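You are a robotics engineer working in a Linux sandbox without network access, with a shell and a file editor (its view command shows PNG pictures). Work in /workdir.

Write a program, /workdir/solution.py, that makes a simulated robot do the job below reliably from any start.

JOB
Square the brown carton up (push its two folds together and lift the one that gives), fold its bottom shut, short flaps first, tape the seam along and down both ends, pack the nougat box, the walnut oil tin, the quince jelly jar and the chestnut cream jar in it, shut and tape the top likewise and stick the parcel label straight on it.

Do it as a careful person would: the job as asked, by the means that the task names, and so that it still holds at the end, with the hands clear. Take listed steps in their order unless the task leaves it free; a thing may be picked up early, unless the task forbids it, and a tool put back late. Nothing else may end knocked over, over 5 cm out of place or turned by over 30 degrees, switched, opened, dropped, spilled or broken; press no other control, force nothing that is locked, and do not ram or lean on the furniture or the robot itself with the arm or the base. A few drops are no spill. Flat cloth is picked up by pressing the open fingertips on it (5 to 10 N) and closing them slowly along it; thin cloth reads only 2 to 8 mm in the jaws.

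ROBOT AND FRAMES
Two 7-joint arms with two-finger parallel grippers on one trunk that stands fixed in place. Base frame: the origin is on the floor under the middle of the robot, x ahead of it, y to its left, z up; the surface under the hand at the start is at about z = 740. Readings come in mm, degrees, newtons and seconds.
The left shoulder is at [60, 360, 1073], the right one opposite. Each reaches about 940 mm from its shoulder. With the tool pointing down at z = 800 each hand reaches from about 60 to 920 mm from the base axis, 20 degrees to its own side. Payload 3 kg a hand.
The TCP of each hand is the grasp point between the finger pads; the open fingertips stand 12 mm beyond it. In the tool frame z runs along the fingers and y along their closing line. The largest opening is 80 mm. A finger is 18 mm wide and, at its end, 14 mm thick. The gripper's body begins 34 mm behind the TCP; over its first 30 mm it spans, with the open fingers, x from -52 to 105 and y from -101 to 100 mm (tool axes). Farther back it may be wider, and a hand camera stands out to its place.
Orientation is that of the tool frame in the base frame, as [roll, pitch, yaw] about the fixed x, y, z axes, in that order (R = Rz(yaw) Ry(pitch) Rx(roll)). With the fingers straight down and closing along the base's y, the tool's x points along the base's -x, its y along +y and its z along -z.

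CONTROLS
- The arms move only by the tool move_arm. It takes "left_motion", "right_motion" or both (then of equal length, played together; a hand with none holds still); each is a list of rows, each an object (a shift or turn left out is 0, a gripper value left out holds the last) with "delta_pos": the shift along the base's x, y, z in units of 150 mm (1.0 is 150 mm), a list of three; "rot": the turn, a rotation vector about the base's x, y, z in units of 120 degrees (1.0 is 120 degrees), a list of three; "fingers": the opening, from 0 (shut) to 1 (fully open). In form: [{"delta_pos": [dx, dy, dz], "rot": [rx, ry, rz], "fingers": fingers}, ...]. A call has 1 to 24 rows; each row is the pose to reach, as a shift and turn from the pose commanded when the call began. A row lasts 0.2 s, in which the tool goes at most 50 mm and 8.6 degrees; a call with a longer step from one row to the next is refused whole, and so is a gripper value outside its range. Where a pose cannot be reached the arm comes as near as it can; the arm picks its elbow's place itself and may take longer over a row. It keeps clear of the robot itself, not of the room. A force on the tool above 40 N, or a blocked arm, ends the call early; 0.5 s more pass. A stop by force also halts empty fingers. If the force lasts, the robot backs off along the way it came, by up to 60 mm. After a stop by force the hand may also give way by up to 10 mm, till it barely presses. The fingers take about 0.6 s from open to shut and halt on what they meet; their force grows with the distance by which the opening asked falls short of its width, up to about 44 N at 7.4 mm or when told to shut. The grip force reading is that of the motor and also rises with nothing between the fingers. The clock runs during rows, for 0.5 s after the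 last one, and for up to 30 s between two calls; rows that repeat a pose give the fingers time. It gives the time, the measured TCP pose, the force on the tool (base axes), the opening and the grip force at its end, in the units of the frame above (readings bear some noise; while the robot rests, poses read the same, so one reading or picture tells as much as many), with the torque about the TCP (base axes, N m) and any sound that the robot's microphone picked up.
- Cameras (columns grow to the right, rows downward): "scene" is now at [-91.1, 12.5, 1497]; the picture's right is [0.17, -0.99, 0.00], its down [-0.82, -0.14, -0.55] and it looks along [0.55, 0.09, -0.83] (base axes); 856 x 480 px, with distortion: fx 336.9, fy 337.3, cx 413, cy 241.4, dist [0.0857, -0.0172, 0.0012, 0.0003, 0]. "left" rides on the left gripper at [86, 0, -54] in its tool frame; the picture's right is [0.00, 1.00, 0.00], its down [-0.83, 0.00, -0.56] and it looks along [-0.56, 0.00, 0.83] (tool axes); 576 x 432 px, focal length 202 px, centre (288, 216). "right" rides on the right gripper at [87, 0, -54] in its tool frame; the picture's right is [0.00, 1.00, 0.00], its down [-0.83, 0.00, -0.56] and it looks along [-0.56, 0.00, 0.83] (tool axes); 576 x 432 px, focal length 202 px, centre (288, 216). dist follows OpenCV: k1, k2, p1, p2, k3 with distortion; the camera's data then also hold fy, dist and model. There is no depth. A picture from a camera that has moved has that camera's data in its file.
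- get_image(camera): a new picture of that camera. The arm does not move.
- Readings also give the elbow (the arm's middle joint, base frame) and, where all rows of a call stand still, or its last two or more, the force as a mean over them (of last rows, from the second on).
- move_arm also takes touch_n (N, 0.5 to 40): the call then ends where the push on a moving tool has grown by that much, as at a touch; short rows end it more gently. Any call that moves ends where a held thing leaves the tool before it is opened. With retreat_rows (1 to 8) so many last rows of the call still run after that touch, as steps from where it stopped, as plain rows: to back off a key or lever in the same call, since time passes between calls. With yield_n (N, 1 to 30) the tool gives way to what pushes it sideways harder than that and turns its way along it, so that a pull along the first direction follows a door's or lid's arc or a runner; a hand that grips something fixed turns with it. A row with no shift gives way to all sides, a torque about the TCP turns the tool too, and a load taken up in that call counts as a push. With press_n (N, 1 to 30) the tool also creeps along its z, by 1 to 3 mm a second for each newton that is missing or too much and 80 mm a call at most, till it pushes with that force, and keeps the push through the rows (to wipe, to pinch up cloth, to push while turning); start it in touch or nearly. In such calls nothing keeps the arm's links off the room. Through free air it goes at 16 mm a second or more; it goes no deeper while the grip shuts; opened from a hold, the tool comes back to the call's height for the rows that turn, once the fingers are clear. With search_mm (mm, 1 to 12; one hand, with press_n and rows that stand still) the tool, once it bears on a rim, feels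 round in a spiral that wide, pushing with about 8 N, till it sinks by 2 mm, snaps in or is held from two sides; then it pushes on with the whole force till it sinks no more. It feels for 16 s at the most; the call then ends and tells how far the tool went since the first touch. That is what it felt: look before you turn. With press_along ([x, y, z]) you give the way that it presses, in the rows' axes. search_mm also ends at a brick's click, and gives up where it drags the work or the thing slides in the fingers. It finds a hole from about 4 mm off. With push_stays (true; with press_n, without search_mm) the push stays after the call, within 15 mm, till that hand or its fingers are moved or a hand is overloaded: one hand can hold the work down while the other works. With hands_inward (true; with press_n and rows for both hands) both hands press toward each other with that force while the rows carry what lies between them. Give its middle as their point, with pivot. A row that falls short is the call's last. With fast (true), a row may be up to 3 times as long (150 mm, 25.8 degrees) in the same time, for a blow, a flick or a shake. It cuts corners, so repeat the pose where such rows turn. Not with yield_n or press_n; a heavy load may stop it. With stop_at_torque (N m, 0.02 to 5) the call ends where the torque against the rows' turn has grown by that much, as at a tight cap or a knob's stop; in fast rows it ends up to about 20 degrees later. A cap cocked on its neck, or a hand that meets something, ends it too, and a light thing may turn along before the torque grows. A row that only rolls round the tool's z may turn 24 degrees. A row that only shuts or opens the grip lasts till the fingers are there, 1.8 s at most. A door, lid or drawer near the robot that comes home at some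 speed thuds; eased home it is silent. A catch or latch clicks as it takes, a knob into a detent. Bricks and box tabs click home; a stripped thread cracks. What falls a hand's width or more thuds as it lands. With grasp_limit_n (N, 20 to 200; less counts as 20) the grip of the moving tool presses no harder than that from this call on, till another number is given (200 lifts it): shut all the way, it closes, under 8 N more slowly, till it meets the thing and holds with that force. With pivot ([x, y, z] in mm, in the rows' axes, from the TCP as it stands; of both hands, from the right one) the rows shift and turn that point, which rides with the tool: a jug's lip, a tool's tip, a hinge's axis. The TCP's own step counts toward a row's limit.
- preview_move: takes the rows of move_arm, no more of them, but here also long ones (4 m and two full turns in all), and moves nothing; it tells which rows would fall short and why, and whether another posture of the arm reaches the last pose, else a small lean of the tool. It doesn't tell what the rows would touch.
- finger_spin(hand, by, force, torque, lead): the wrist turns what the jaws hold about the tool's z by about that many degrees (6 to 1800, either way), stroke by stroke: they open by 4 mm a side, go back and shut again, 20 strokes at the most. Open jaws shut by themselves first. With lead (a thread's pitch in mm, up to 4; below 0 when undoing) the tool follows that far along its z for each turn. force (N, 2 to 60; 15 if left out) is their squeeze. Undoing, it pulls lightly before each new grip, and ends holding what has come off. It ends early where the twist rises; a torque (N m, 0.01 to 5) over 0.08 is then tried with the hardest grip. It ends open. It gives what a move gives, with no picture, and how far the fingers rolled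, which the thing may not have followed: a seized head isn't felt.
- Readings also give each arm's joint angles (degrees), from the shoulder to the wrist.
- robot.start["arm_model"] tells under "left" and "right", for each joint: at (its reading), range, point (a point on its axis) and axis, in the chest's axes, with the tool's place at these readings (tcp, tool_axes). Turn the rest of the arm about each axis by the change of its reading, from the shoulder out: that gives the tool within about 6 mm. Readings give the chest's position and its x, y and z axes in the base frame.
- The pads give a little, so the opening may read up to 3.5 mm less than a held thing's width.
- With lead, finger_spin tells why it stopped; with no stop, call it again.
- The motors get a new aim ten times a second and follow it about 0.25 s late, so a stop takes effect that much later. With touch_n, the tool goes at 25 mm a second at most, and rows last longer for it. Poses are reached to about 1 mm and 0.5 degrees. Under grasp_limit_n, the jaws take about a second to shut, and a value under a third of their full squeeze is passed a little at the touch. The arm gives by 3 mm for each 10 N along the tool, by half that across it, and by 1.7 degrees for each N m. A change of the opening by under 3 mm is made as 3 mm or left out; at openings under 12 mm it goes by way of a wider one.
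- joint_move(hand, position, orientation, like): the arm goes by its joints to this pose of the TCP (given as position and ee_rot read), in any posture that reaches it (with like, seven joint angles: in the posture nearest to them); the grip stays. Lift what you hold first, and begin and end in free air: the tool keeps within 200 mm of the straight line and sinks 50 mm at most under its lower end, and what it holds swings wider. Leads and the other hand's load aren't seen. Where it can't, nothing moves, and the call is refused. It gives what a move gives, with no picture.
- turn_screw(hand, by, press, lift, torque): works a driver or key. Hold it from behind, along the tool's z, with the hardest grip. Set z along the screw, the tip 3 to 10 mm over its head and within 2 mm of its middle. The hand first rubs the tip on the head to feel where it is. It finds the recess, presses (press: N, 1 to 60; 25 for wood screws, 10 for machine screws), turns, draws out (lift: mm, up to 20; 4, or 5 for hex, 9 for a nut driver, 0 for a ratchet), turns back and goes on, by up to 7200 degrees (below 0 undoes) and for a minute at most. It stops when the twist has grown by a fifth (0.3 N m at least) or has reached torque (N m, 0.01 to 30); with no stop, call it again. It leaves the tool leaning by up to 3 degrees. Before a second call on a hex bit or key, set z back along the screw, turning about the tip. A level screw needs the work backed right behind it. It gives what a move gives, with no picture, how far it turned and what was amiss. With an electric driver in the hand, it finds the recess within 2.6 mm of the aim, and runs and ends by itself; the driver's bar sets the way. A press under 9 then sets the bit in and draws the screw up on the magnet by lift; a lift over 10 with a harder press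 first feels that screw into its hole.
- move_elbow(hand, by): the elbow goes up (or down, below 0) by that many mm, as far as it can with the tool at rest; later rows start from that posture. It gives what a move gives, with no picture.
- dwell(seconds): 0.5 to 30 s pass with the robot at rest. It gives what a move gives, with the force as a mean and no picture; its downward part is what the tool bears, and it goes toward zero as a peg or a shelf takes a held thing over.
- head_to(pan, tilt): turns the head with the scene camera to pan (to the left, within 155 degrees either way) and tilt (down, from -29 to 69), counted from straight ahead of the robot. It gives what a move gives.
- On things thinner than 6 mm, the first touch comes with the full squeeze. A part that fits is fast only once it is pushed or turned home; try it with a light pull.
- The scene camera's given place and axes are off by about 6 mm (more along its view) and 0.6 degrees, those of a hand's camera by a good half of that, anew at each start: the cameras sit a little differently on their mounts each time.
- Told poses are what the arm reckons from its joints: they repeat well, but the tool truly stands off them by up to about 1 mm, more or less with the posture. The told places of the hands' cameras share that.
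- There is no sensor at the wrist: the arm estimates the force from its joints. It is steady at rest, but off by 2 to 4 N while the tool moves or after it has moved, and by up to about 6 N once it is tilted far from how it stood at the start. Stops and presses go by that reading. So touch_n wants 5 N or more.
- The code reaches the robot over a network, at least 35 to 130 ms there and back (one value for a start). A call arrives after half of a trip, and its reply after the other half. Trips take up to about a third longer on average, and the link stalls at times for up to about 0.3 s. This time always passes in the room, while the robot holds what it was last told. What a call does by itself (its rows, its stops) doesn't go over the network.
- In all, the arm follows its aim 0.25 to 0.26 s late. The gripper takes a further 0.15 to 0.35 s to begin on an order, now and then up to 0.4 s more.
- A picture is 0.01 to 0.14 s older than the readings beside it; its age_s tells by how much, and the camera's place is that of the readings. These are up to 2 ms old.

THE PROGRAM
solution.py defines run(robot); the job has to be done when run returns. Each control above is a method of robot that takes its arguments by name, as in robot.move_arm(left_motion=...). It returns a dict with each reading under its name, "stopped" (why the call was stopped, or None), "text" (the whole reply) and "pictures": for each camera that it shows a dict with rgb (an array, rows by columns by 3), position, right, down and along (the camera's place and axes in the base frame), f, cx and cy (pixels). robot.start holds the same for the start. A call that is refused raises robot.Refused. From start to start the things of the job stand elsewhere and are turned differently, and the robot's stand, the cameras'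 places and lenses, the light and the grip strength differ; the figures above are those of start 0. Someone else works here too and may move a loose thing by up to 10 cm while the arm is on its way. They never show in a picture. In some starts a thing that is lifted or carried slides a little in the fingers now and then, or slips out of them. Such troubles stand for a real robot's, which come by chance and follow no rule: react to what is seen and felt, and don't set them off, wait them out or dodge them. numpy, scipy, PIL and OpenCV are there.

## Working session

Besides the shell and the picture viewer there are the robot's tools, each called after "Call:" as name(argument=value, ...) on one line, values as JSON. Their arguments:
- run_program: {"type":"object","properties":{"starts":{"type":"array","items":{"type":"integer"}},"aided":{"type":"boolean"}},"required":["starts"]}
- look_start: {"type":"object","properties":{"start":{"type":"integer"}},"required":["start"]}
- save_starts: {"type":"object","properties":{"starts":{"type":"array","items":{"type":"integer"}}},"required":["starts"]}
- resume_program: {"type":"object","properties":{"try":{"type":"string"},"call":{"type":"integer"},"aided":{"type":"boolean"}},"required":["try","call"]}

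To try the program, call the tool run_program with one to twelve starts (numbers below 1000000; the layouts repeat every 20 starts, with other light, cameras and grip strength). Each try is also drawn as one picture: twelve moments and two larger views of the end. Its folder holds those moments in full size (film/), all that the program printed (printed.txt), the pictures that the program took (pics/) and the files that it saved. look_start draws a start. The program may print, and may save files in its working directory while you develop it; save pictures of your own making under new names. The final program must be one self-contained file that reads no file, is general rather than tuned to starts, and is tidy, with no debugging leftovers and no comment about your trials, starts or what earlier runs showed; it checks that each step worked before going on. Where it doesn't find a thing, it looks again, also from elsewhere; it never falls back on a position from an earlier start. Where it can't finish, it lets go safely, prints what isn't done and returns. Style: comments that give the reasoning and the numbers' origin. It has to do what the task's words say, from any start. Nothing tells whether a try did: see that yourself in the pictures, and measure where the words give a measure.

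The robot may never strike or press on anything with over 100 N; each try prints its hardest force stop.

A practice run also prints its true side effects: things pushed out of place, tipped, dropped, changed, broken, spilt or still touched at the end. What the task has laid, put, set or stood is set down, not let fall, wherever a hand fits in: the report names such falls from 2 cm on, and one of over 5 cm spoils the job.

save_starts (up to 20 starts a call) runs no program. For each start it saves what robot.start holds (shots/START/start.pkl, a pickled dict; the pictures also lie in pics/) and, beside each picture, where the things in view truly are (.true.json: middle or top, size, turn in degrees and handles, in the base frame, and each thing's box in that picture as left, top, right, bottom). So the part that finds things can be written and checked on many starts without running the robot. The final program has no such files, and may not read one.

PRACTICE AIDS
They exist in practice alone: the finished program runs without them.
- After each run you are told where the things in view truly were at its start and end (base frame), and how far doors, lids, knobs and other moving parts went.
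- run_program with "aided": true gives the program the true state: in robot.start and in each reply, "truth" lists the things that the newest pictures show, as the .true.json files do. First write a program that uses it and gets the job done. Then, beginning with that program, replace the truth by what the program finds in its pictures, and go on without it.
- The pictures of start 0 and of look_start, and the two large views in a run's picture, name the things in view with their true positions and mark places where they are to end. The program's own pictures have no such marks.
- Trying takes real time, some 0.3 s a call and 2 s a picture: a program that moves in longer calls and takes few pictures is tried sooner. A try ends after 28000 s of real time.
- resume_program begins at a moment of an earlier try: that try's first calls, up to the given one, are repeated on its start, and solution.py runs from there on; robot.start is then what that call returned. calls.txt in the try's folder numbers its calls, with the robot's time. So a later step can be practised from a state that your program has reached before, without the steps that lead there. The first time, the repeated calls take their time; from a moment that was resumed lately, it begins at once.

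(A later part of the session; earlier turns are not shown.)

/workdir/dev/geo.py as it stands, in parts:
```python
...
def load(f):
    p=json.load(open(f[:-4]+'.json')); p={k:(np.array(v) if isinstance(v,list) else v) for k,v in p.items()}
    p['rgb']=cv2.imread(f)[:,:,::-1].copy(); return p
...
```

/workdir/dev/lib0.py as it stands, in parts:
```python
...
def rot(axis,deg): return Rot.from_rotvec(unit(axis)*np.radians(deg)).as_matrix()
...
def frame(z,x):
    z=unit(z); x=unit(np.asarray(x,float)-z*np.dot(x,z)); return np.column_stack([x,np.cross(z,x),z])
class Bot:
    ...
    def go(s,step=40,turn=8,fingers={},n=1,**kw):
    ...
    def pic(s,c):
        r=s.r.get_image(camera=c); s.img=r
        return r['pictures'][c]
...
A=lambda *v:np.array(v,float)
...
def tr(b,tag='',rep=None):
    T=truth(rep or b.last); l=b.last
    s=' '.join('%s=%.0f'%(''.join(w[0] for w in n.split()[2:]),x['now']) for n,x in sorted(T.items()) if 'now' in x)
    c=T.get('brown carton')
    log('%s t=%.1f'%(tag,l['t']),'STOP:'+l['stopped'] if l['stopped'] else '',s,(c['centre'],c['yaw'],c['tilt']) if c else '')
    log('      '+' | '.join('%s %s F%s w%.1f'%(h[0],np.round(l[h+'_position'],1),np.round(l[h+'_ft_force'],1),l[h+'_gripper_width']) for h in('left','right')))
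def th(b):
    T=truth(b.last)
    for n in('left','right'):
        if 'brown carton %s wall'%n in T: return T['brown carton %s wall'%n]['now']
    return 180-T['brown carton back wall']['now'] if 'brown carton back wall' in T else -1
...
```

```bash
cd /workdir; ls; ls dev runs; cat dev/lib0.py
```

```text
__pycache__
dev
pics
runs
shots
solution.py
start0
v
dev:
e1.py
e1b.py
e2.py
e3.py
e4.py
e5.py
e6.py
e7.py
e8.py
geo.py
kin.py
lg
lib0.py
m.py
mk

runs:
002_start1
003_start0
004_start12
005_start12
006_start6
007_start6
008_start6
009_start6
010_start6
011_start6
012_start6
013_start6
014_start12
import numpy as np, cv2, time, pickle
from scipy.spatial.transform import Rotation as Rot
np.set_printoptions(precision=1,suppress=True,linewidth=160)
def unit(v):
    v=np.asarray(v,float); return v/np.linalg.norm(v)
def rot(axis,deg): return Rot.from_rotvec(unit(axis)*np.radians(deg)).as_matrix()
X,Y,Z=np.eye(3)
DOWN=np.diag([-1.,1,-1])
def frame(z,x):
    z=unit(z); x=unit(np.asarray(x,float)-z*np.dot(x,z)); return np.column_stack([x,np.cross(z,x),z])
class Bot:
    def __init__(s,robot):
        s.r=robot; s.last=robot.start; s.cmd={h:s.meas(h) for h in('left','right')}
    def meas(s,h):
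        return np.array(s.last[h+'_position'],float),Rot.from_euler('xyz',s.last[h+'_ee_rot'],degrees=True).as_matrix()
    def show(s,tag=''):
        l=s.last
        print(tag,'t',l['t'],l['stopped'])
        for h in('left','right'):
            print('   ',h,l[h+'_position'],l[h+'_ee_rot'],'F',l[h+'_ft_force'],'T',l[h+'_ft_torque'],'w',l[h+'_gripper_width'],'q',l[h+'_joint angles'])
    def play(s,paths,fingers={},**kw):
        n=len(next(iter(paths.values())))
        for a in range(0,n,24):
            args={}
            for h,P in paths.items():
                p0,R0=s.cmd[h]; rows=[]
                for p,R in P[a:a+24]:
                    row={'delta_pos':((p-p0)/150).tolist(),'rot':(Rot.from_matrix(R@R0.T).as_rotvec(degrees=True)/120).tolist()}
                    if h in fingers: row['fingers']=fingers[h]/80
                    rows.append(row)
                args[h+'_motion']=rows
            s.last=s.r.move_arm(**args,**kw)
            short=[l for l in s.last['text'].split('\n') if 'out of reach' in l]
            if short: log('SHORT',short)
            for h,P in paths.items():
                s.cmd[h]=s.meas(h) if s.last['stopped'] or short else P[a:a+24][-1]
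            if s.last['stopped'] or short: break
        return s.last
    def go(s,step=40,turn=8,fingers={},n=1,**kw):
        goals={h:kw.pop(h) for h in('left','right') if h in kw}
        for h,(p,R) in goals.items():
            p0,R0=s.cmd[h]
            n=max(n,int(np.ceil(np.linalg.norm(p-p0)/step)),int(np.ceil(np.degrees(Rot.from_matrix(R@R0.T).magnitude())/turn)))
        paths={}
        for h,(p,R) in goals.items():
            p0,R0=s.cmd[h]; rv=Rot.from_matrix(R@R0.T).as_rotvec()
            paths[h]=[(p0+(np.asarray(p,float)-p0)*k/n,Rot.from_rotvec(rv*k/n).as_matrix()@R0) for k in range(1,n+1)]
        return s.play(paths,fingers,**kw)
    def pic(s,c):
        r=s.r.get_image(camera=c); s.img=r
        return r['pictures'][c]
    def look(s,h,cam,target,R=None,up=-X):
        a=unit(np.asarray(target,float)-cam)
        Rc=frame(a,up); Rt=Rc@frame([-.5626,0,.8268],X).T
        return np.asarray(cam,float)-Rt@np.array([86.,0,-54]),Rt
A=lambda *v:np.array(v,float)
LOG=open('log.txt','w')
def log(*a):
    print(*a,file=LOG); LOG.flush()
def truth(rep):
    t=rep.get('truth') or []
    if isinstance(t,dict): t=t['things']
    return {x['name']:x for x in t}
def tr(b,tag='',rep=None):
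    T=truth(rep or b.last); l=b.last
    s=' '.join('%s=%.0f'%(''.join(w[0] for w in n.split()[2:]),x['now']) for n,x in sorted(T.items()) if 'now' in x)
    c=T.get('brown carton')
    log('%s t=%.1f'%(tag,l['t']),'STOP:'+l['stopped'] if l['stopped'] else '',s,(c['centre'],c['yaw'],c['tilt']) if c else '')
    log('      '+' | '.join('%s %s F%s w%.1f'%(h[0],np.round(l[h+'_position'],1),np.round(l[h+'_ft_force'],1),l[h+'_gripper_width']) for h in('left','right')))
def th(b):
    T=truth(b.last)
    for n in('left','right'):
        if 'brown carton %s wall'%n in T: return T['brown carton %s wall'%n]['now']
    return 180-T['brown carton back wall']['now'] if 'brown carton back wall' in T else -1
def gl(b,t):
    x=truth(b.last).get('red tape gun'); l=b.last
    log(t,x and (x['centre'],x['tilt']),'F',l['right_ft_force'],'T',l['right_ft_torque'],'p',l['right_position'],'w',l['right_gripper_width'],(l['stopped'] or '')[:60],[k for k in l['text'].split('\n') if 'ound' in k or 'hear' in k])
```

```bash
cd /workdir; cat dev/e4.py; echo ------; cat dev/e6.py; echo -----; cat dev/e2.py; echo ----; cat dev/kin.py; cat dev/mk dev/lg dev/m.py dev/geo.py
```

```text
def run(robot):
    b=Bot(robot)
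    c=A(484,-222,742);u=rot(Z,-89)@X
    def pose(edge,out,lean):
        v=np.cross(Z,out); R=rot(v,lean)@frame(-Z,out)
        return edge-R@A(-9,0,12),R
    H=c+110*u; H[2]=743.5
    def arc(t,k): t=np.radians(t); return H+u*(150*np.cos(t)-k)+Z*(150*np.sin(t)-8)
    L=c-110*u;L[2]=741
    b.go(left=pose(L-u*15+Z*100,-u,0),right=pose(arc(2,-15)+Z*100,u,0),fingers={'left':0,'right':0})
    b.go(left=pose(L-u*15,-u,0),right=pose(arc(2,-15),u,0),step=15)
    b.go(left=pose(L+u*11,-u,0),right=pose(arc(2,11),u,0),step=3);tr(b,'push %.1f'%th(b))
    for t,k in ((6,11),(10,8),(14,5),(20,3),(30,2),(40,1),(50,1)):
        b.go(left=pose(L+u*k,-u,0),right=pose(arc(t,k),u,0),step=4);tr(b,'arc %d %.1f'%(t,th(b)))
    b.pic('scene'); b.pic('right');b.pic('left')
    for k in (-3,-8,-15,-25,-40):
        b.go(right=pose(arc(t,k),u,0),step=5);tr(b,'back %d %.1f'%(k,th(b)))
    b.last=robot.dwell(seconds=10);tr(b,'dwell %.1f'%th(b))
    b.pic('scene'); b.pic('right');b.pic('left')
------
def run(robot):
    b=Bot(robot)
    g=truth(robot.start)['red tape gun']; c=np.array(g['centre']); G=rot(Z,g['yaw'])
    Rt=G@DOWN; hp=c+G@A(-35,-17,0)
    b.go(right=(hp+Z*100,Rt)); b.go(right=(hp,Rt),step=20)
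    b.last=robot.move_arm(right_motion=[{'fingers':0}]); tr(b,'shut')
    def gl(t):
        x=truth(b.last).get('red tape gun'); l=b.last
        log(t,x and (x['centre'],x['yaw'],x['tilt'],x['foot_top_z']),'F',l['right_ft_force'],'T',l['right_ft_torque'],'p',l['right_position'],'w',l['right_gripper_width'],l['stopped'] or '')
    b.go(right=(hp+Z*200,Rt),step=15); gl('lift')
    def gun(roller,psi):
        Gw=rot(Y,-psi*-1)@np.column_stack([-Z,X,-Y])
        return roller+Gw@(A(-35,-17,0)-A(141.5,-49.5,0)),Gw@DOWN
    b.go(right=gun(A(570,-200,830),0)); gl('over'); b.show()
    b.go(left=b.look('left',A(500,-50,860),A(520,-200,770),up=-Z))
    b.pic('left'); b.pic('scene')
    b.go(right=gun(A(570,-200,775),0)); gl('near')
    b.go(right=gun(A(570,-200,755),0),step=2,touch_n=6); gl('touch')
    z=b.cmd['right'][0][2]-gun(A(0,0,0),0)[0][2]-2; log('z',z)
    b.go(right=gun(A(570,-200,z),0)); gl('press'); b.pic('left')
    for x in (560,540,500,460):
        b.go(right=gun(A(x,-200,z),0),step=5); gl('x %d'%x)
    b.pic('left')
    def snd(): log([l for l in b.last['text'].split('\n') if 'ound' in l or 'hear' in l], truth(b.last).get('brown carton',{}).get('centre'))
    for x,dz,ps in ((450,0,20),(440,0,36),(420,12,42),(400,25,50),(380,50,62),(370,90,90)):
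        b.go(right=gun(A(x,-200,z+dz),ps),step=8,turn=3); gl('psi %d'%ps); snd(); b.pic('left')
    b.pic('scene')
    log(list(truth(b.img)))
-----
def run(robot):
    b=Bot(robot)
    g=truth(robot.start)['red tape gun']; log(g)
    hp=np.array(g['handles'][0]); 
    Rg=rot(Z,g['yaw'])@DOWN
    b.go(right=(hp+Z*150,Rg)); b.pic('right')
    b.go(right=(hp,Rg),step=20); tr(b,'at')
    b.pic('right')
    b.last=robot.move_arm(right_motion=[{'fingers':0}]); tr(b,'shut')
    b.go(right=(hp+Z*60,Rg),step=10); tr(b,'lift'); log(b.last['right_ft_torque'],truth(b.last).get('red tape gun'))
    b.pic('right')
    b.go(right=(hp+Z*60-Y*190+X*60,Rg),step=20)
    b.go(right=(hp+Z*2-Y*190+X*60,Rg),step=10); tr(b,'set')
    b.last=robot.move_arm(right_motion=[{'fingers':1}])
    b.go(right=(hp+Z*150-Y*190+X*60,Rg))
    b.go(right=(A(485,-200,900),DOWN))
    b.go(right=(A(485,-200,775),DOWN))
    b.go(right=(A(485,-200,750),DOWN),step=3,touch_n=6); tr(b,'touch')
    p=b.cmd['right'][0]-Z*2
    b.go(right=(p,DOWN)); tr(b,'press')
    b.go(right=(p-Y*110,DOWN),step=10); tr(b,'drag')
    b.go(right=(p-Y*110+Z*200,DOWN)); tr(b,'up')
    b.pic('scene');tr(b,'pic',b.img)
----
import numpy as np, pickle
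from scipy.spatial.transform import Rotation as Rot
S=pickle.load(open('/workdir/shots/0/start.pkl','rb'))
class Arm:
    def __init__(s,hand,start=S):
        m=start['arm_model'][hand]
        s.at=np.radians(m['at']); s.rng=np.radians(m['range']); s.pt=np.array(m['point'])+np.array(start['chest position'])
        s.ax=np.array(m['axis']); s.ax/=np.linalg.norm(s.ax,axis=1)[:,None]
        s.tcp=np.array(m['tcp'])+np.array(start['chest position']); s.R=np.array(m['tool_axes']).T
    def fk(s,q):
        R=np.eye(3); t=np.zeros(3); pts=[];axs=[]
        for i in range(7):
            pts.append(R@s.pt[i]+t); axs.append(R@s.ax[i])
            a=s.ax[i]; th=q[i]-s.at[i]
            K=np.array([[0,-a[2],a[1]],[a[2],0,-a[0]],[-a[1],a[0],0]])
            Ri=np.eye(3)+np.sin(th)*K+(1-np.cos(th))*K@K
            t=R@(s.pt[i]-Ri@s.pt[i])+t; R=R@Ri
        return R@s.tcp+t,R@s.R,np.array(pts),np.array(axs)
    def ik(s,p,R,q0,n=100,qn=None):
        q=np.array(q0,float)
        for k in range(n):
            pp,RR,pts,axs=s.fk(q)
            e=np.r_[(p-pp)/300,Rot.from_matrix(R@RR.T).as_rotvec()]
            if np.abs(e).max()<1e-4 and k>3: break
            J=np.vstack([np.cross(axs,pp-pts).T/300,axs.T])
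            Ji=J.T@np.linalg.inv(J@J.T+1e-3*np.eye(6))
            mid=s.rng.mean(1); half=(s.rng[:,1]-s.rng[:,0])/2
            g=-0.2*((q-mid)/half)**5
            dq=Ji@e+(np.eye(7)-Ji@J)@g*(k<n-10)
            q=np.clip(q+dq*min(1,0.3/np.abs(dq).max()),s.rng[:,0],s.rng[:,1])
        return q,np.linalg.norm(e[:3])*300,np.degrees(np.linalg.norm(e[3:]))
#!/bin/bash
cd /workdir; cat "$@" > solution.py; python3 -m py_compile solution.py
#!/bin/bash
cd /workdir; R=$(ls -d runs/* | tail -1); echo $R; if [ "$1" = s ]; then sed -E 's/ [a-z]{3}=-?[0-9]+//g' $R/log.txt; else cat $R/log.txt; fi | sed -E 's/STOP:stopped in (row [0-9]+ \([a-z ]*\)): the force on the tool (changed|passed)[^;]*;[a-z ,'"'"']*(got|one)/STOP \1 \2/'; tail -1 $R/calls.txt
#!/usr/bin/env python3
"""montage: m.py out cols scale [r] files"""
import sys,cv2,numpy as np,os
out,cols,sc=sys.argv[1],int(sys.argv[2]),float(sys.argv[3]); fs=sys.argv[4:]
r=False
if fs[0]=='r': r=True; fs=fs[1:]
ims=[]
for f in fs:
    im=cv2.imread(f)
    if r and 'scene' not in f: im=im[::-1,::-1].copy()
    if 'scene' in f and os.environ.get('CROP'):
        a=[int(v) for v in os.environ['CROP'].split(',')]; im=im[a[1]:a[3],a[0]:a[2]]
    g=float(os.environ.get('GAM',0.8))
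    im=(255*(im/255.)**g).astype(np.uint8)
    im=cv2.resize(im,None,fx=sc,fy=sc,interpolation=cv2.INTER_CUBIC if sc>1 else cv2.INTER_AREA)
    cv2.putText(im,os.path.basename(f)[:-4],(5,16),0,.5,(0,255,0),1); ims.append(im)
H=max(i.shape[0] for i in ims);W=max(i.shape[1] for i in ims)
rows=(len(ims)+cols-1)//cols
M=np.zeros((H*rows,W*cols,3),np.uint8)
for k,i in enumerate(ims): M[k//cols*H:k//cols*H+i.shape[0],k%cols*W:k%cols*W+i.shape[1]]=i
cv2.imwrite('/workdir/v/'+out+'.jpg',M,[1,92])
import numpy as np, cv2, json
def load(f):
    p=json.load(open(f[:-4]+'.json')); p={k:(np.array(v) if isinstance(v,list) else v) for k,v in p.items()}
    p['rgb']=cv2.imread(f)[:,:,::-1].copy(); return p
def project(p,P):
    d=np.asarray(P,float)-p['position']; z=d@p['along']; x=d@p['right']/z; y=d@p['down']/z
    if 'dist' in p:
        k1,k2,p1,p2,k3=p['dist']; r=x*x+y*y; s=1+k1*r+k2*r*r+k3*r**3
        x,y=x*s+2*p1*x*y+p2*(r+2*x*x),y*s+p1*(r+2*y*y)+2*p2*x*y
    return np.stack([p['cx']+p['f']*x,p['cy']+p.get('fy',p['f'])*y],-1)
def rect(p,o,a,b,ra,rb,res,grid=10):
    s=np.arange(ra[0],ra[1],1/res); t=np.arange(rb[1],rb[0],-1/res)
    P=np.asarray(o)+s[None,:,None]*np.asarray(a)+t[:,None,None]*np.asarray(b)
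    uv=project(p,P).astype(np.float32)
    im=cv2.remap(p['rgb'][:,:,::-1],uv[...,0]-.5,uv[...,1]-.5,cv2.INTER_CUBIC)
    im=(255*(im/255.)**.7).astype(np.uint8)
    if grid:
        for k in range(int(np.ceil(ra[0]/grid)*grid),int(ra[1]),grid):
            for l in range(int(np.ceil(rb[0]/grid)*grid),int(rb[1]),grid):
                cv2.circle(im,(int((k-ra[0])*res),int((rb[1]-l)*res)),1,(0,255,0),-1)
            if k%(2*grid)==0: cv2.putText(im,str(k),(int((k-ra[0])*res)-10,12),0,.4,(0,255,255),1)
        for l in range(int(np.ceil(rb[0]/grid)*grid),int(rb[1]),grid):
            if l%(2*grid)==0: cv2.putText(im,str(l),(0,int((rb[1]-l)*res)+4),0,.4,(0,255,255),1)
    return im
```

View /workdir/start0/pics/000_scene.png

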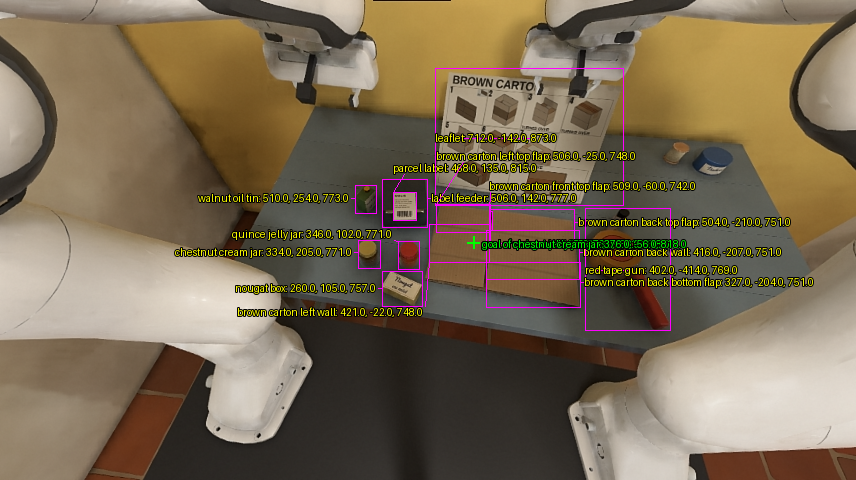

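```bash
cd /workdir; cat runs/009_start6/log.txt | cut -c1-220 | tail -40; ls runs/009_start6/pics runs/012_start6/pics runs/014_start12/pics; python3 - <<'E'
import json
d=json.load(open('shots/6/pics/000_scene.true.json')) if True else 0
t=d['things'] if isinstance(d,dict) else d
for x in t: print(json.dumps(x)[:420])
E
```

```text
start t=45.6  bbf=0 btf=0 bw=174 fbf=0 ftf=0 lbf=0 ltf=0 lw=6 ([485.0, -221.0, 742.0], -89.0, 0)
      l [ 486.5 -102.3  752.9] F[-0.9 31.   8.2] w0.0 | r [ 488.9 -488.9  765.1] F[ -0.5 -29.9   3.8] w0.0
start t=46.7 STOP:stopped in row 1 (left hand): the force on the tool passed its limit at 40 N (the readings are from after the stop); the commanded pose is now the measured one bbf=0 btf=0 bw=178 fbf=0 ftf=0 lbf=0 ltf=0
      l [ 483.1 -102.9  752.8] F[ 0.2  0.2 -1.7] w9.9 | r [ 490.1 -488.   769.5] F[-0.4  0.6  1.9] w0.0
arc 12 2.0 t=47.7  bbf=0 btf=0 bw=178 fbf=0 ftf=0 lbf=0 ltf=0 lw=2 ([485.0, -222.0, 742.0], -89.0, 0)
      l [ 483.6 -102.3  752.7] F[-0.7  0.4 -1.1] w0.0 | r [ 489.8 -485.9  779.1] F[ 0.4 -0.7  0.2] w0.0
arc 16 2.0 t=48.9  bbf=0 btf=0 bw=178 fbf=0 ftf=0 lbf=0 ltf=0 lw=2 ([485.0, -222.0, 742.0], -89.0, 0)
      l [ 483.5 -102.4  752.7] F[-0.8  0.4 -1. ] w0.0 | r [ 490.  -483.7  788.6] F[-0.6 -0.1  0.4] w0.0
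arc 20 2.0 t=50.1  bbf=0 btf=0 bw=178 fbf=0 ftf=0 lbf=0 ltf=0 lw=2 ([485.0, -222.0, 742.0], -89.0, 0)
      l [ 483.6 -102.4  752.7] F[-0.1  0.3 -0.7] w0.0 | r [ 489.9 -480.3  798.8] F[0.3 1.3 0.3] w0.0
arc 30 2.0 t=51.9  bbf=0 btf=0 bw=178 fbf=0 ftf=0 lbf=0 ltf=0 lw=2 ([485.0, -222.0, 742.0], -89.0, 0)
      l [ 483.6 -102.4  752.7] F[ 0.   0.2 -0.6] w0.0 | r [ 489.5 -469.3  822.7] F[0.2 0.6 1.2] w0.0
arc 40 2.0 t=53.7  bbf=0 btf=0 bw=178 fbf=0 ftf=0 lbf=0 ltf=0 lw=2 ([485.0, -222.0, 742.0], -89.0, 0)
      l [ 483.6 -102.4  752.7] F[-0.3  1.2  0.6] w0.0 | r [ 489.1 -454.   844.4] F[ 0.9 -0.3 -0.1] w0.0
arc 50 2.0 t=55.5  bbf=0 btf=0 bw=178 fbf=0 ftf=0 lbf=0 ltf=0 lw=2 ([485.0, -222.0, 742.0], -89.0, 0)
      l [ 483.6 -102.4  752.7] F[-0.4  1.4  1. ] w0.0 | r [ 488.9 -436.4  862.1] F[-0.3  0.1  0. ] w0.0
back -3 2.0 t=56.3  bbf=0 btf=0 bw=178 fbf=0 ftf=0 lbf=0 ltf=0 lw=2 ([485.0, -222.0, 742.0], -89.0, 0)
      l [ 483.6 -102.3  752.7] F[0.1 1.4 0.6] w0.0 | r [ 488.9 -439.5  862. ] F[-1.3  1.2  2. ] w0.0
back -8 2.0 t=57.3  bbf=0 btf=0 bw=178 fbf=0 ftf=0 lbf=0 ltf=0 lw=2 ([485.0, -222.0, 742.0], -89.0, 0)
      l [ 483.6 -102.3  752.7] F[-0.1  1.3  0.5] w0.0 | r [ 488.8 -444.9  862.2] F[-1.1  1.7  0.9] w0.0
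back -15 2.0 t=58.3  bbf=0 btf=0 bw=178 fbf=0 ftf=0 lbf=0 ltf=0 lw=2 ([485.0, -222.0, 742.0], -89.0, 0)
      l [ 483.5 -102.4  752.7] F[-0.1  1.3  0.4] w0.0 | r [ 489.3 -451.9  862. ] F[-2.5  0.3  1. ] w0.0
back -25 2.0 t=59.5  bbf=0 btf=0 bw=178 fbf=0 ftf=0 lbf=0 ltf=0 lw=2 ([485.0, -222.0, 742.0], -89.0, 0)
      l [ 483.5 -102.4  752.8] F[-0.2  1.3  0.6] w0.0 | r [ 489.8 -462.2  861.9] F[-0.5  1.   1.5] w0.0
back -40 2.0 t=60.7  bbf=0 btf=0 bw=178 fbf=0 ftf=0 lbf=0 ltf=0 lw=2 ([485.0, -222.0, 742.0], -89.0, 0)
      l [ 483.5 -102.4  752.9] F[0.1 1.  0.6] w0.0 | r [ 490.3 -477.4  862.7] F[-0.4 -0.3  1.1] w0.0
dwell 2.0 t=71.3  bbf=0 btf=0 bw=178 fbf=0 ftf=0 lbf=0 ltf=0 lw=2 ([485.0, -222.0, 742.0], -89.0, 0)
      l [ 483.6 -102.4  752.7] F[0.1 1.  0.8] w0.0 | r [ 490.2 -477.2  862.6] F[-0.4 -0.3  1.1] w0.0
runs/009_start6/pics:
059_scene.json
059_scene.png
060_right.json
060_right.png
061_left.json
061_left.png

runs/012_start6/pics:
000_left.json
000_left.png
000_right.json
000_right.png
000_scene.json
000_scene.png
009_left.json
009_left.png
010_scene.json
010_scene.png
014_left.json
014_left.png
021_left.json
021_left.png
023_left.json
023_left.png
025_left.json
025_left.png
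028_left.json
028_left.png
030_left.json
030_left.png
032_left.json
032_left.png
035_left.json
035_left.png
036_scene.json
036_scene.png

runs/014_start12/pics:
000_left.json
000_left.png
000_right.json
000_right.png
000_scene.json
000_scene.png
{"name": "brown carton", "centre": [485.0, -125.0, 742.0], "size": [220.0, 101.0, 4.0], "yaw": -90.0, "tilt": 0, "foot_top_z": [740.0, 743.0]}
{"name": "nougat box", "centre": [549.0, 222.0, 757.0], "size": [85.0, 45.0, 34.0], "yaw": -14.0, "tilt": 0, "foot_top_z": [740.0, 774.0], "box": [297, 205, 329, 241]}
{"name": "brown carton inside", "top": [440.0, -125.0, 818.0], "size": [208.0, 138.0], "yaw": -90.0}
{"name": "walnut oil tin", "centre": [487.0, 105.0, 773.0], "size": [52.0, 36.0, 67.0], "yaw": -118.0, "tilt": 0, "foot_top_z": [740.0, 807.0], "box": [345, 223, 372, 253]}
{"name": "quince jelly jar", "centre": [373.0, 29.0, 771.0], "size": [52.0, 52.0, 62.0], "yaw": -16.0, "tilt": 0, "foot_top_z": [740.0, 802.0], "box": [379, 261, 404, 293]}
{"name": "chestnut cream jar", "centre": [436.0, 193.0, 771.0], "size": [52.0, 52.0, 62.0], "yaw": 61.0, "tilt": 0, "foot_top_z": [740.0, 802.0], "box": [307, 241, 333, 273]}
{"name": "parcel label", "centre": [593.0, 110.0, 815.0], "size": [60.0, 90.0, 0.0], "yaw": -90.0, "tilt": 0, "foot_top_z": [814.0, 816.0], "box": [343, 180, 369, 208]}
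{"name": "brown carton back top flap", "centre": [574.0, -275.0, 751.0], "handles": [[604.0, -275.0, 751.0]], "moves": "turns", "axis": [0.0, 1.0, 0.0], "pivot": [536.0, -275.0, 751.0], "now": 0.0, "shut_open": [90.0, 0.0], "box": [465, 199, 553, 223]}
{"name": "brown carton back wall", "centre": [485.0, -275.0, 751.0], "moves": "turns", "axis": [-1.0, 0.0, 0.0], "pivot": [485.0, -385.0, 749.0], "now": 178.0, "shut_open": [90.0, 0.0], "box": [467, 220, 567, 257]}
{"name": "label feeder", "centre": [631.0, 110.0, 777.0], "size": [120.0, 118.0, 75.0], "yaw": -90.0, "tilt": 0, "foot_top_z": [740.0, 815.0], "box": [332, 166, 383, 217]}
{"name": "leaflet", "centre": [834.0, -200.0, 873.0], "size": [420.0, 193.0, 265.0], "yaw": -90.0, "tilt": 0, "foot_top_z": [740.0, 1005.0], "box": [392, 50, 554, 174]}
{"name": "brown carton front top flap", "centre": [574.0, -125.0, 742.0], "handles": [[604.0, -125.0, 742.0]], "moves": "turns", "axis": [0.0, -1.0, 0.0], "pivot": [536.0, -125.0, 742.0], "now": 0.0, "shut_open": [90.0, 0.0], "box": [410, 204, 469, 225]}
{"name": "brown carton left top flap", "centre": [570.0, -90.0, 748.0], "handles": [[600.0, -90.0, 748.0]], "moves": "turns", "axis": [0.0, 1.0, -0.03], "pivot": [532.0, -90.0, 748.0], "now": 0.0, "shut_open": [90.0, 0.0], "box": [408, 203, 466, 228]}
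{"name": "brown carton back bottom flap", "centre": [396.0, -275.0, 751.0], "handles": [[366.0, -311.0, 751.0]], "moves": "turns", "axis": [0.0, -1.0, 0.0], "pivot": [434.0, -275.0, 751.0], "now": 0.0, "shut_open": [90.0, 0.0], "box": [474, 253, 575, 285]}
{"name": "brown carton left wall", "centre": [485.0, -90.0, 748.0], "moves": "turns", "axis": [-1.0, 0.0, 0.0], "pivot": [485.0, -165.0, 749.0], "now": 2.0, "shut_open": [90.0, 0.0], "box": [408, 225, 473, 260]}
{"name": "red tape gun", "centre": [514.0, -526.0, 769.0], "size": [307.0, 125.0, 58.0], "yaw": 10.0, "tilt": 0, "foot_top_z": [740.0, 798.0], "handles": [[425.0, -559.0, 769.0]], "box": [580, 166, 670, 275]}
```

```bash
cd /workdir; cat > dev/lay.py <<'E'
import json,numpy as np,pickle,sys
sys.path.insert(0,'/workdir/dev')
def T(s):
    out={}
    for c in ('left','right','scene'):
        d=json.load(open(f'/workdir/shots/{s}/pics/000_{c}.true.json')); t=d['things'] if isinstance(d,dict) else d
        out.update({x['name']:x for x in t})
    return out
if __name__=='__main__':
  for s in range(20):
    t=T(s); f=lambda n:('%4d %4d %4d'%(*t[n]['centre'][:2],t[n]['yaw'])) if n in t else ' '*14
    g=min(t[n]['centre'][1]-(60 if 'feeder' in n else 30) for n in t if any(k in n for k in('jar','tin','nougat','feeder')))
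    print('%2d'%s,'C',f('brown carton'),'| gun',f('red tape gun'),'| leaf',f('leaflet'),'| feed',f('label feeder'),'| nou',f('nougat box'),'| gy %d'%g)
E
python3 dev/lay.py; python3 dev/m.py all 4 0.5 shots/{0,1,2,3,4,5,6,7,8,9,10,11,12,13,14,15,16,17,18,19}/pics/000_scene.png
```

```text
 0 C  420  -57  -92 | gun  402 -414   13 | leaf  712 -142  -91 | feed  506  142  -79 | nou  260  105 -107 | gy 72
 1 C  409 -202  -98 | gun  401 -617   13 | leaf  663 -262 -104 | feed  484  137  -78 | nou  369  122   90 | gy -45
 2 C                | gun  475 -437   16 | leaf  814 -179  -87 | feed  601  149  -75 | nou  454  354   41 | gy 89
 3 C  559 -110 -111 | gun                | leaf                | feed  672  131 -115 | nou  510  194  128 | gy 28
 4 C  385  -75  -90 | gun                | leaf  734 -150  -90 | feed  531  160  -90 | nou  411  174  -61 | gy 49
 5 C  389 -236  -78 | gun                | leaf  717 -340  -93 | feed  577   32  -68 | nou  380   33  178 | gy -93
 6 C  485 -125  -90 | gun  514 -526   10 | leaf  834 -200  -90 | feed  631  110  -90 | nou  549  222  -14 | gy -1
 7 C  421 -110  -64 | gun                | leaf  792 -160  -83 | feed  587  139  -82 | nou  330  257  119 | gy 50
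 8 C  558 -106  -74 | gun                | leaf  867 -241  -81 | feed  625  121  -93 | nou  417  208   -9 | gy -18
 9 C  535 -125  -90 | gun                | leaf                | feed  681  110  -90 | nou  557  164  108 | gy 19
10 C                | gun  411 -544   11 | leaf                | feed  573  132 -101 | nou  280  222 -166 | gy -41
11 C  425 -163  -66 | gun                | leaf  791 -169  -87 | feed  576   76  -84 | nou  551  262   19 | gy 16
12 C  356  -67  -91 | gun                | leaf  806   18  -94 | feed  431  171  -95 | nou  301  184   35 | gy 111
13 C  505 -144  -99 | gun                | leaf                | feed  635  194  -77 | nou  505   42  -88 | gy 12
14 C                | gun                | leaf  734 -250  -90 | feed  531   60  -90 | nou  349   55   97 | gy 0
15 C  488 -181  -96 | gun                | leaf                | feed  680   37  -65 | nou  538   51  -99 | gy -29
16 C  385  -75  -90 | gun                | leaf  734 -150  -90 | feed  531  160  -90 | nou  395  267   75 | gy 80
17 C  525  -28  -81 | gun                | leaf  793 -116  -88 | feed                | nou  374  145  -99 | gy 115
18 C  535 -176  -71 | gun                | leaf                | feed  698  105  -90 | nou  608  236 -176 | gy 0
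19 C  682 -180  -85 | gun                | leaf                | feed  774  144  -97 | nou  628  192 -124 | gy -41
```

View /workdir/v/all.jpg

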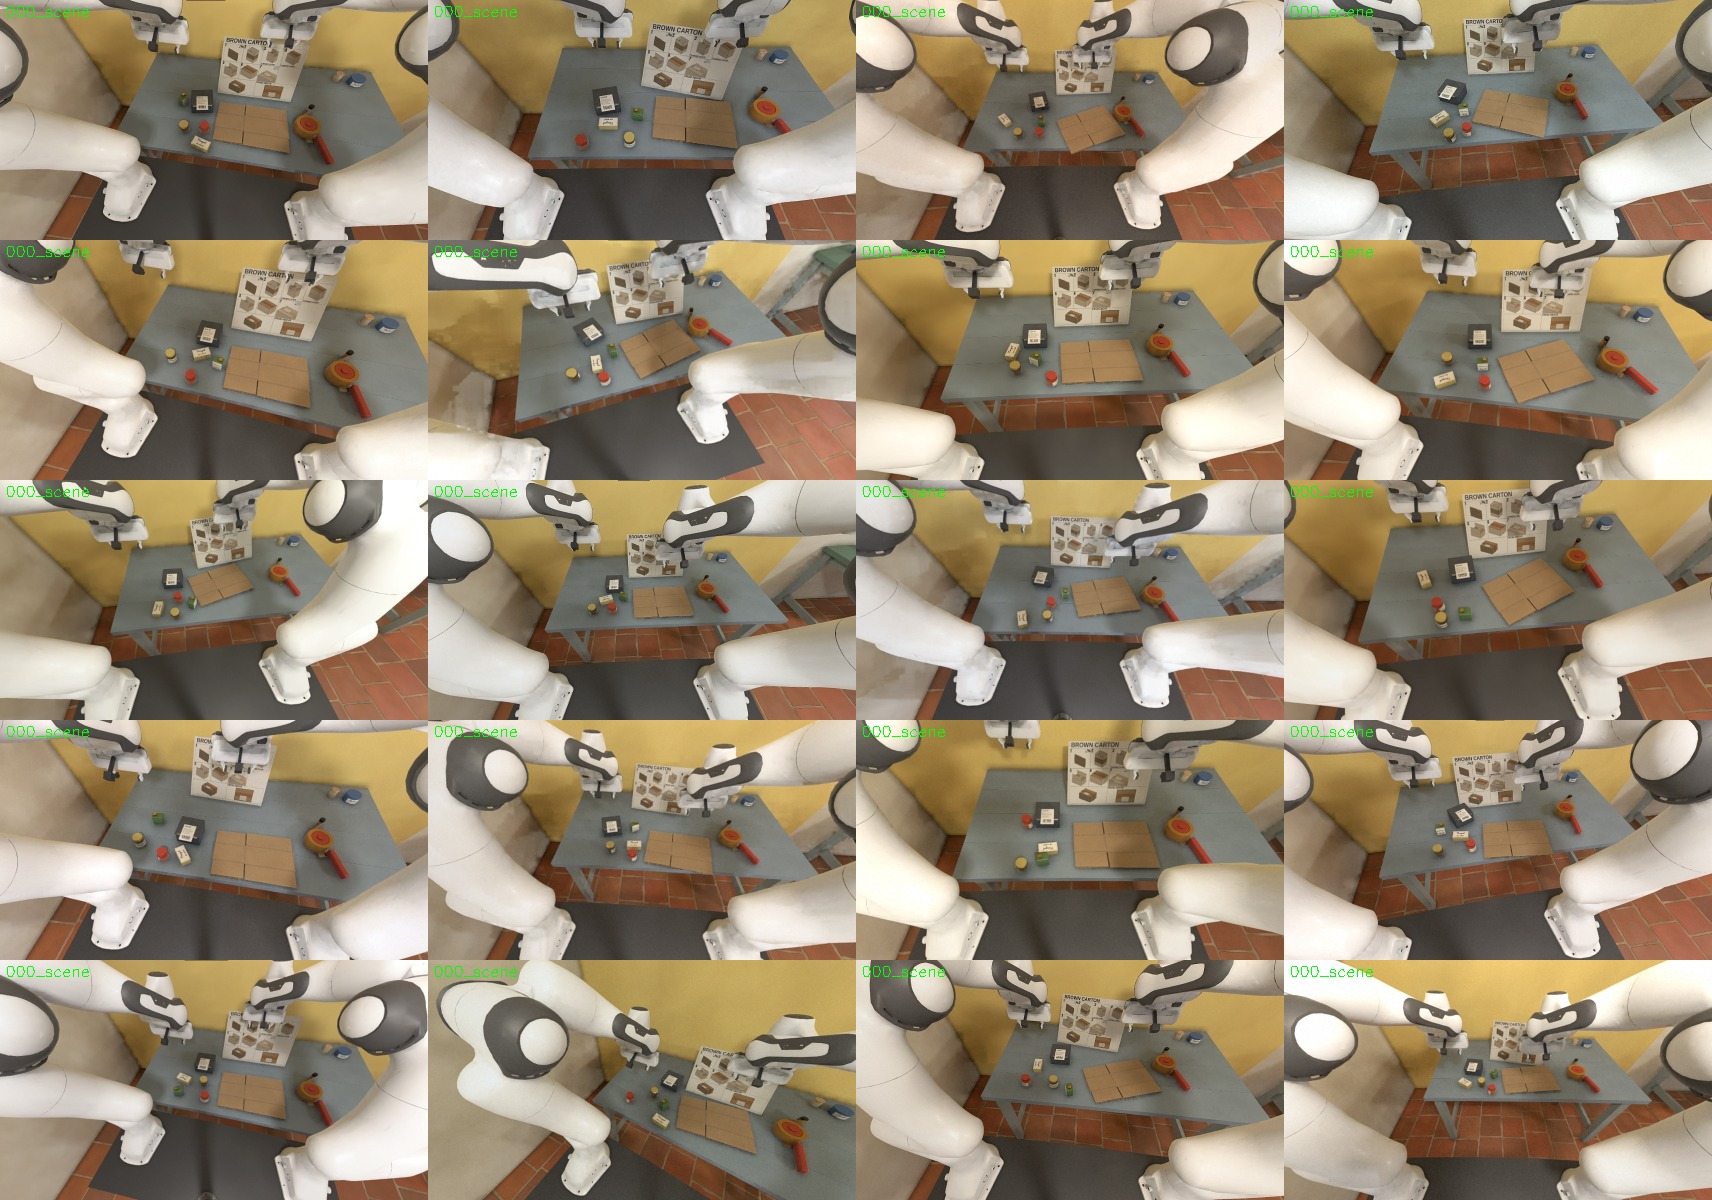

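```bash
cd /workdir
cat > dev/e9.py <<'E'
def run(robot):
    b=Bot(robot)
    c=A(484,-222,742);u=rot(Z,-89)@X
    def pose(p,out,lean,zt):
        R=rot(np.cross(Z,out),lean)@frame(-Z,out)
        return p-R@A(-9,0,zt),R
    B=c+110*u; B[2]=743.5
    L=c-110*u; L[2]=740
    I=np.interp
    def right(t,k=None):
        a=np.radians(t); d=u*np.cos(a)+Z*np.sin(a); n=u*np.sin(a)-Z*np.cos(a)
        if k is None: k=I(t,[6,10,14,20,30,40],[11,8,5,3,1,0])
        rad=I(t,[70,85,100,125],[0,2,2,1])
        return pose(B+d*(150-rad)+3.5*n-u*k,u,-I(t,[40,75],[0,30]),I(t,[2,6],[8,7]))
    def left(t,k=None):
        if k is None: k=I(t,[6,10,14,20,30,50],[11,8,5,3,1,-1])
        lean=I(t,[30,70],[0,29])
        return pose(L+u*k+Z*(1+18*np.sin(np.radians(lean))),-u,lean,12)
    up=lambda P,d:(P[0]+d,P[1])
    b.go(left=up(left(2,-15),Z*100),right=up(right(2,-15),Z*100),fingers={'left':0,'right':0})
    b.go(left=left(2,-15),right=right(2,-15),step=15)
    b.go(left=left(2),right=right(2),step=3);tr(b,'push %.1f'%th(b))
    for t in (6,10,14,20,30,40,50,60,70,78):
        b.go(left=left(t),right=right(t),step=4,turn=3);tr(b,'arc %d %.1f'%(t,th(b)))
    b.pic('scene')
    b.go(left=up(left(78),-u*15+Z*10),step=5);tr(b,'left off %.1f'%th(b))
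    b.go(left=up(left(78),-u*100+Z*200))
    for t in (85,92,100,108,115,122):
        b.go(right=right(t),step=4);tr(b,'arc %d %.1f'%(t,th(b)))
    b.pic('scene')
    for t in (110,100,90,80):
        b.go(right=up(right(t),Z*2),step=5);tr(b,'back %d %.1f'%(t,th(b)))
    b.go(right=up(right(80),u*40+Z*100));tr(b,'off %.1f'%th(b))
    b.last=robot.dwell(seconds=10);tr(b,'dwell %.1f'%th(b))
    b.pic('scene'); b.pic('right');b.pic('left')
E
dev/mk dev/lib0.py dev/e9.py
```

```text
(no output)
```

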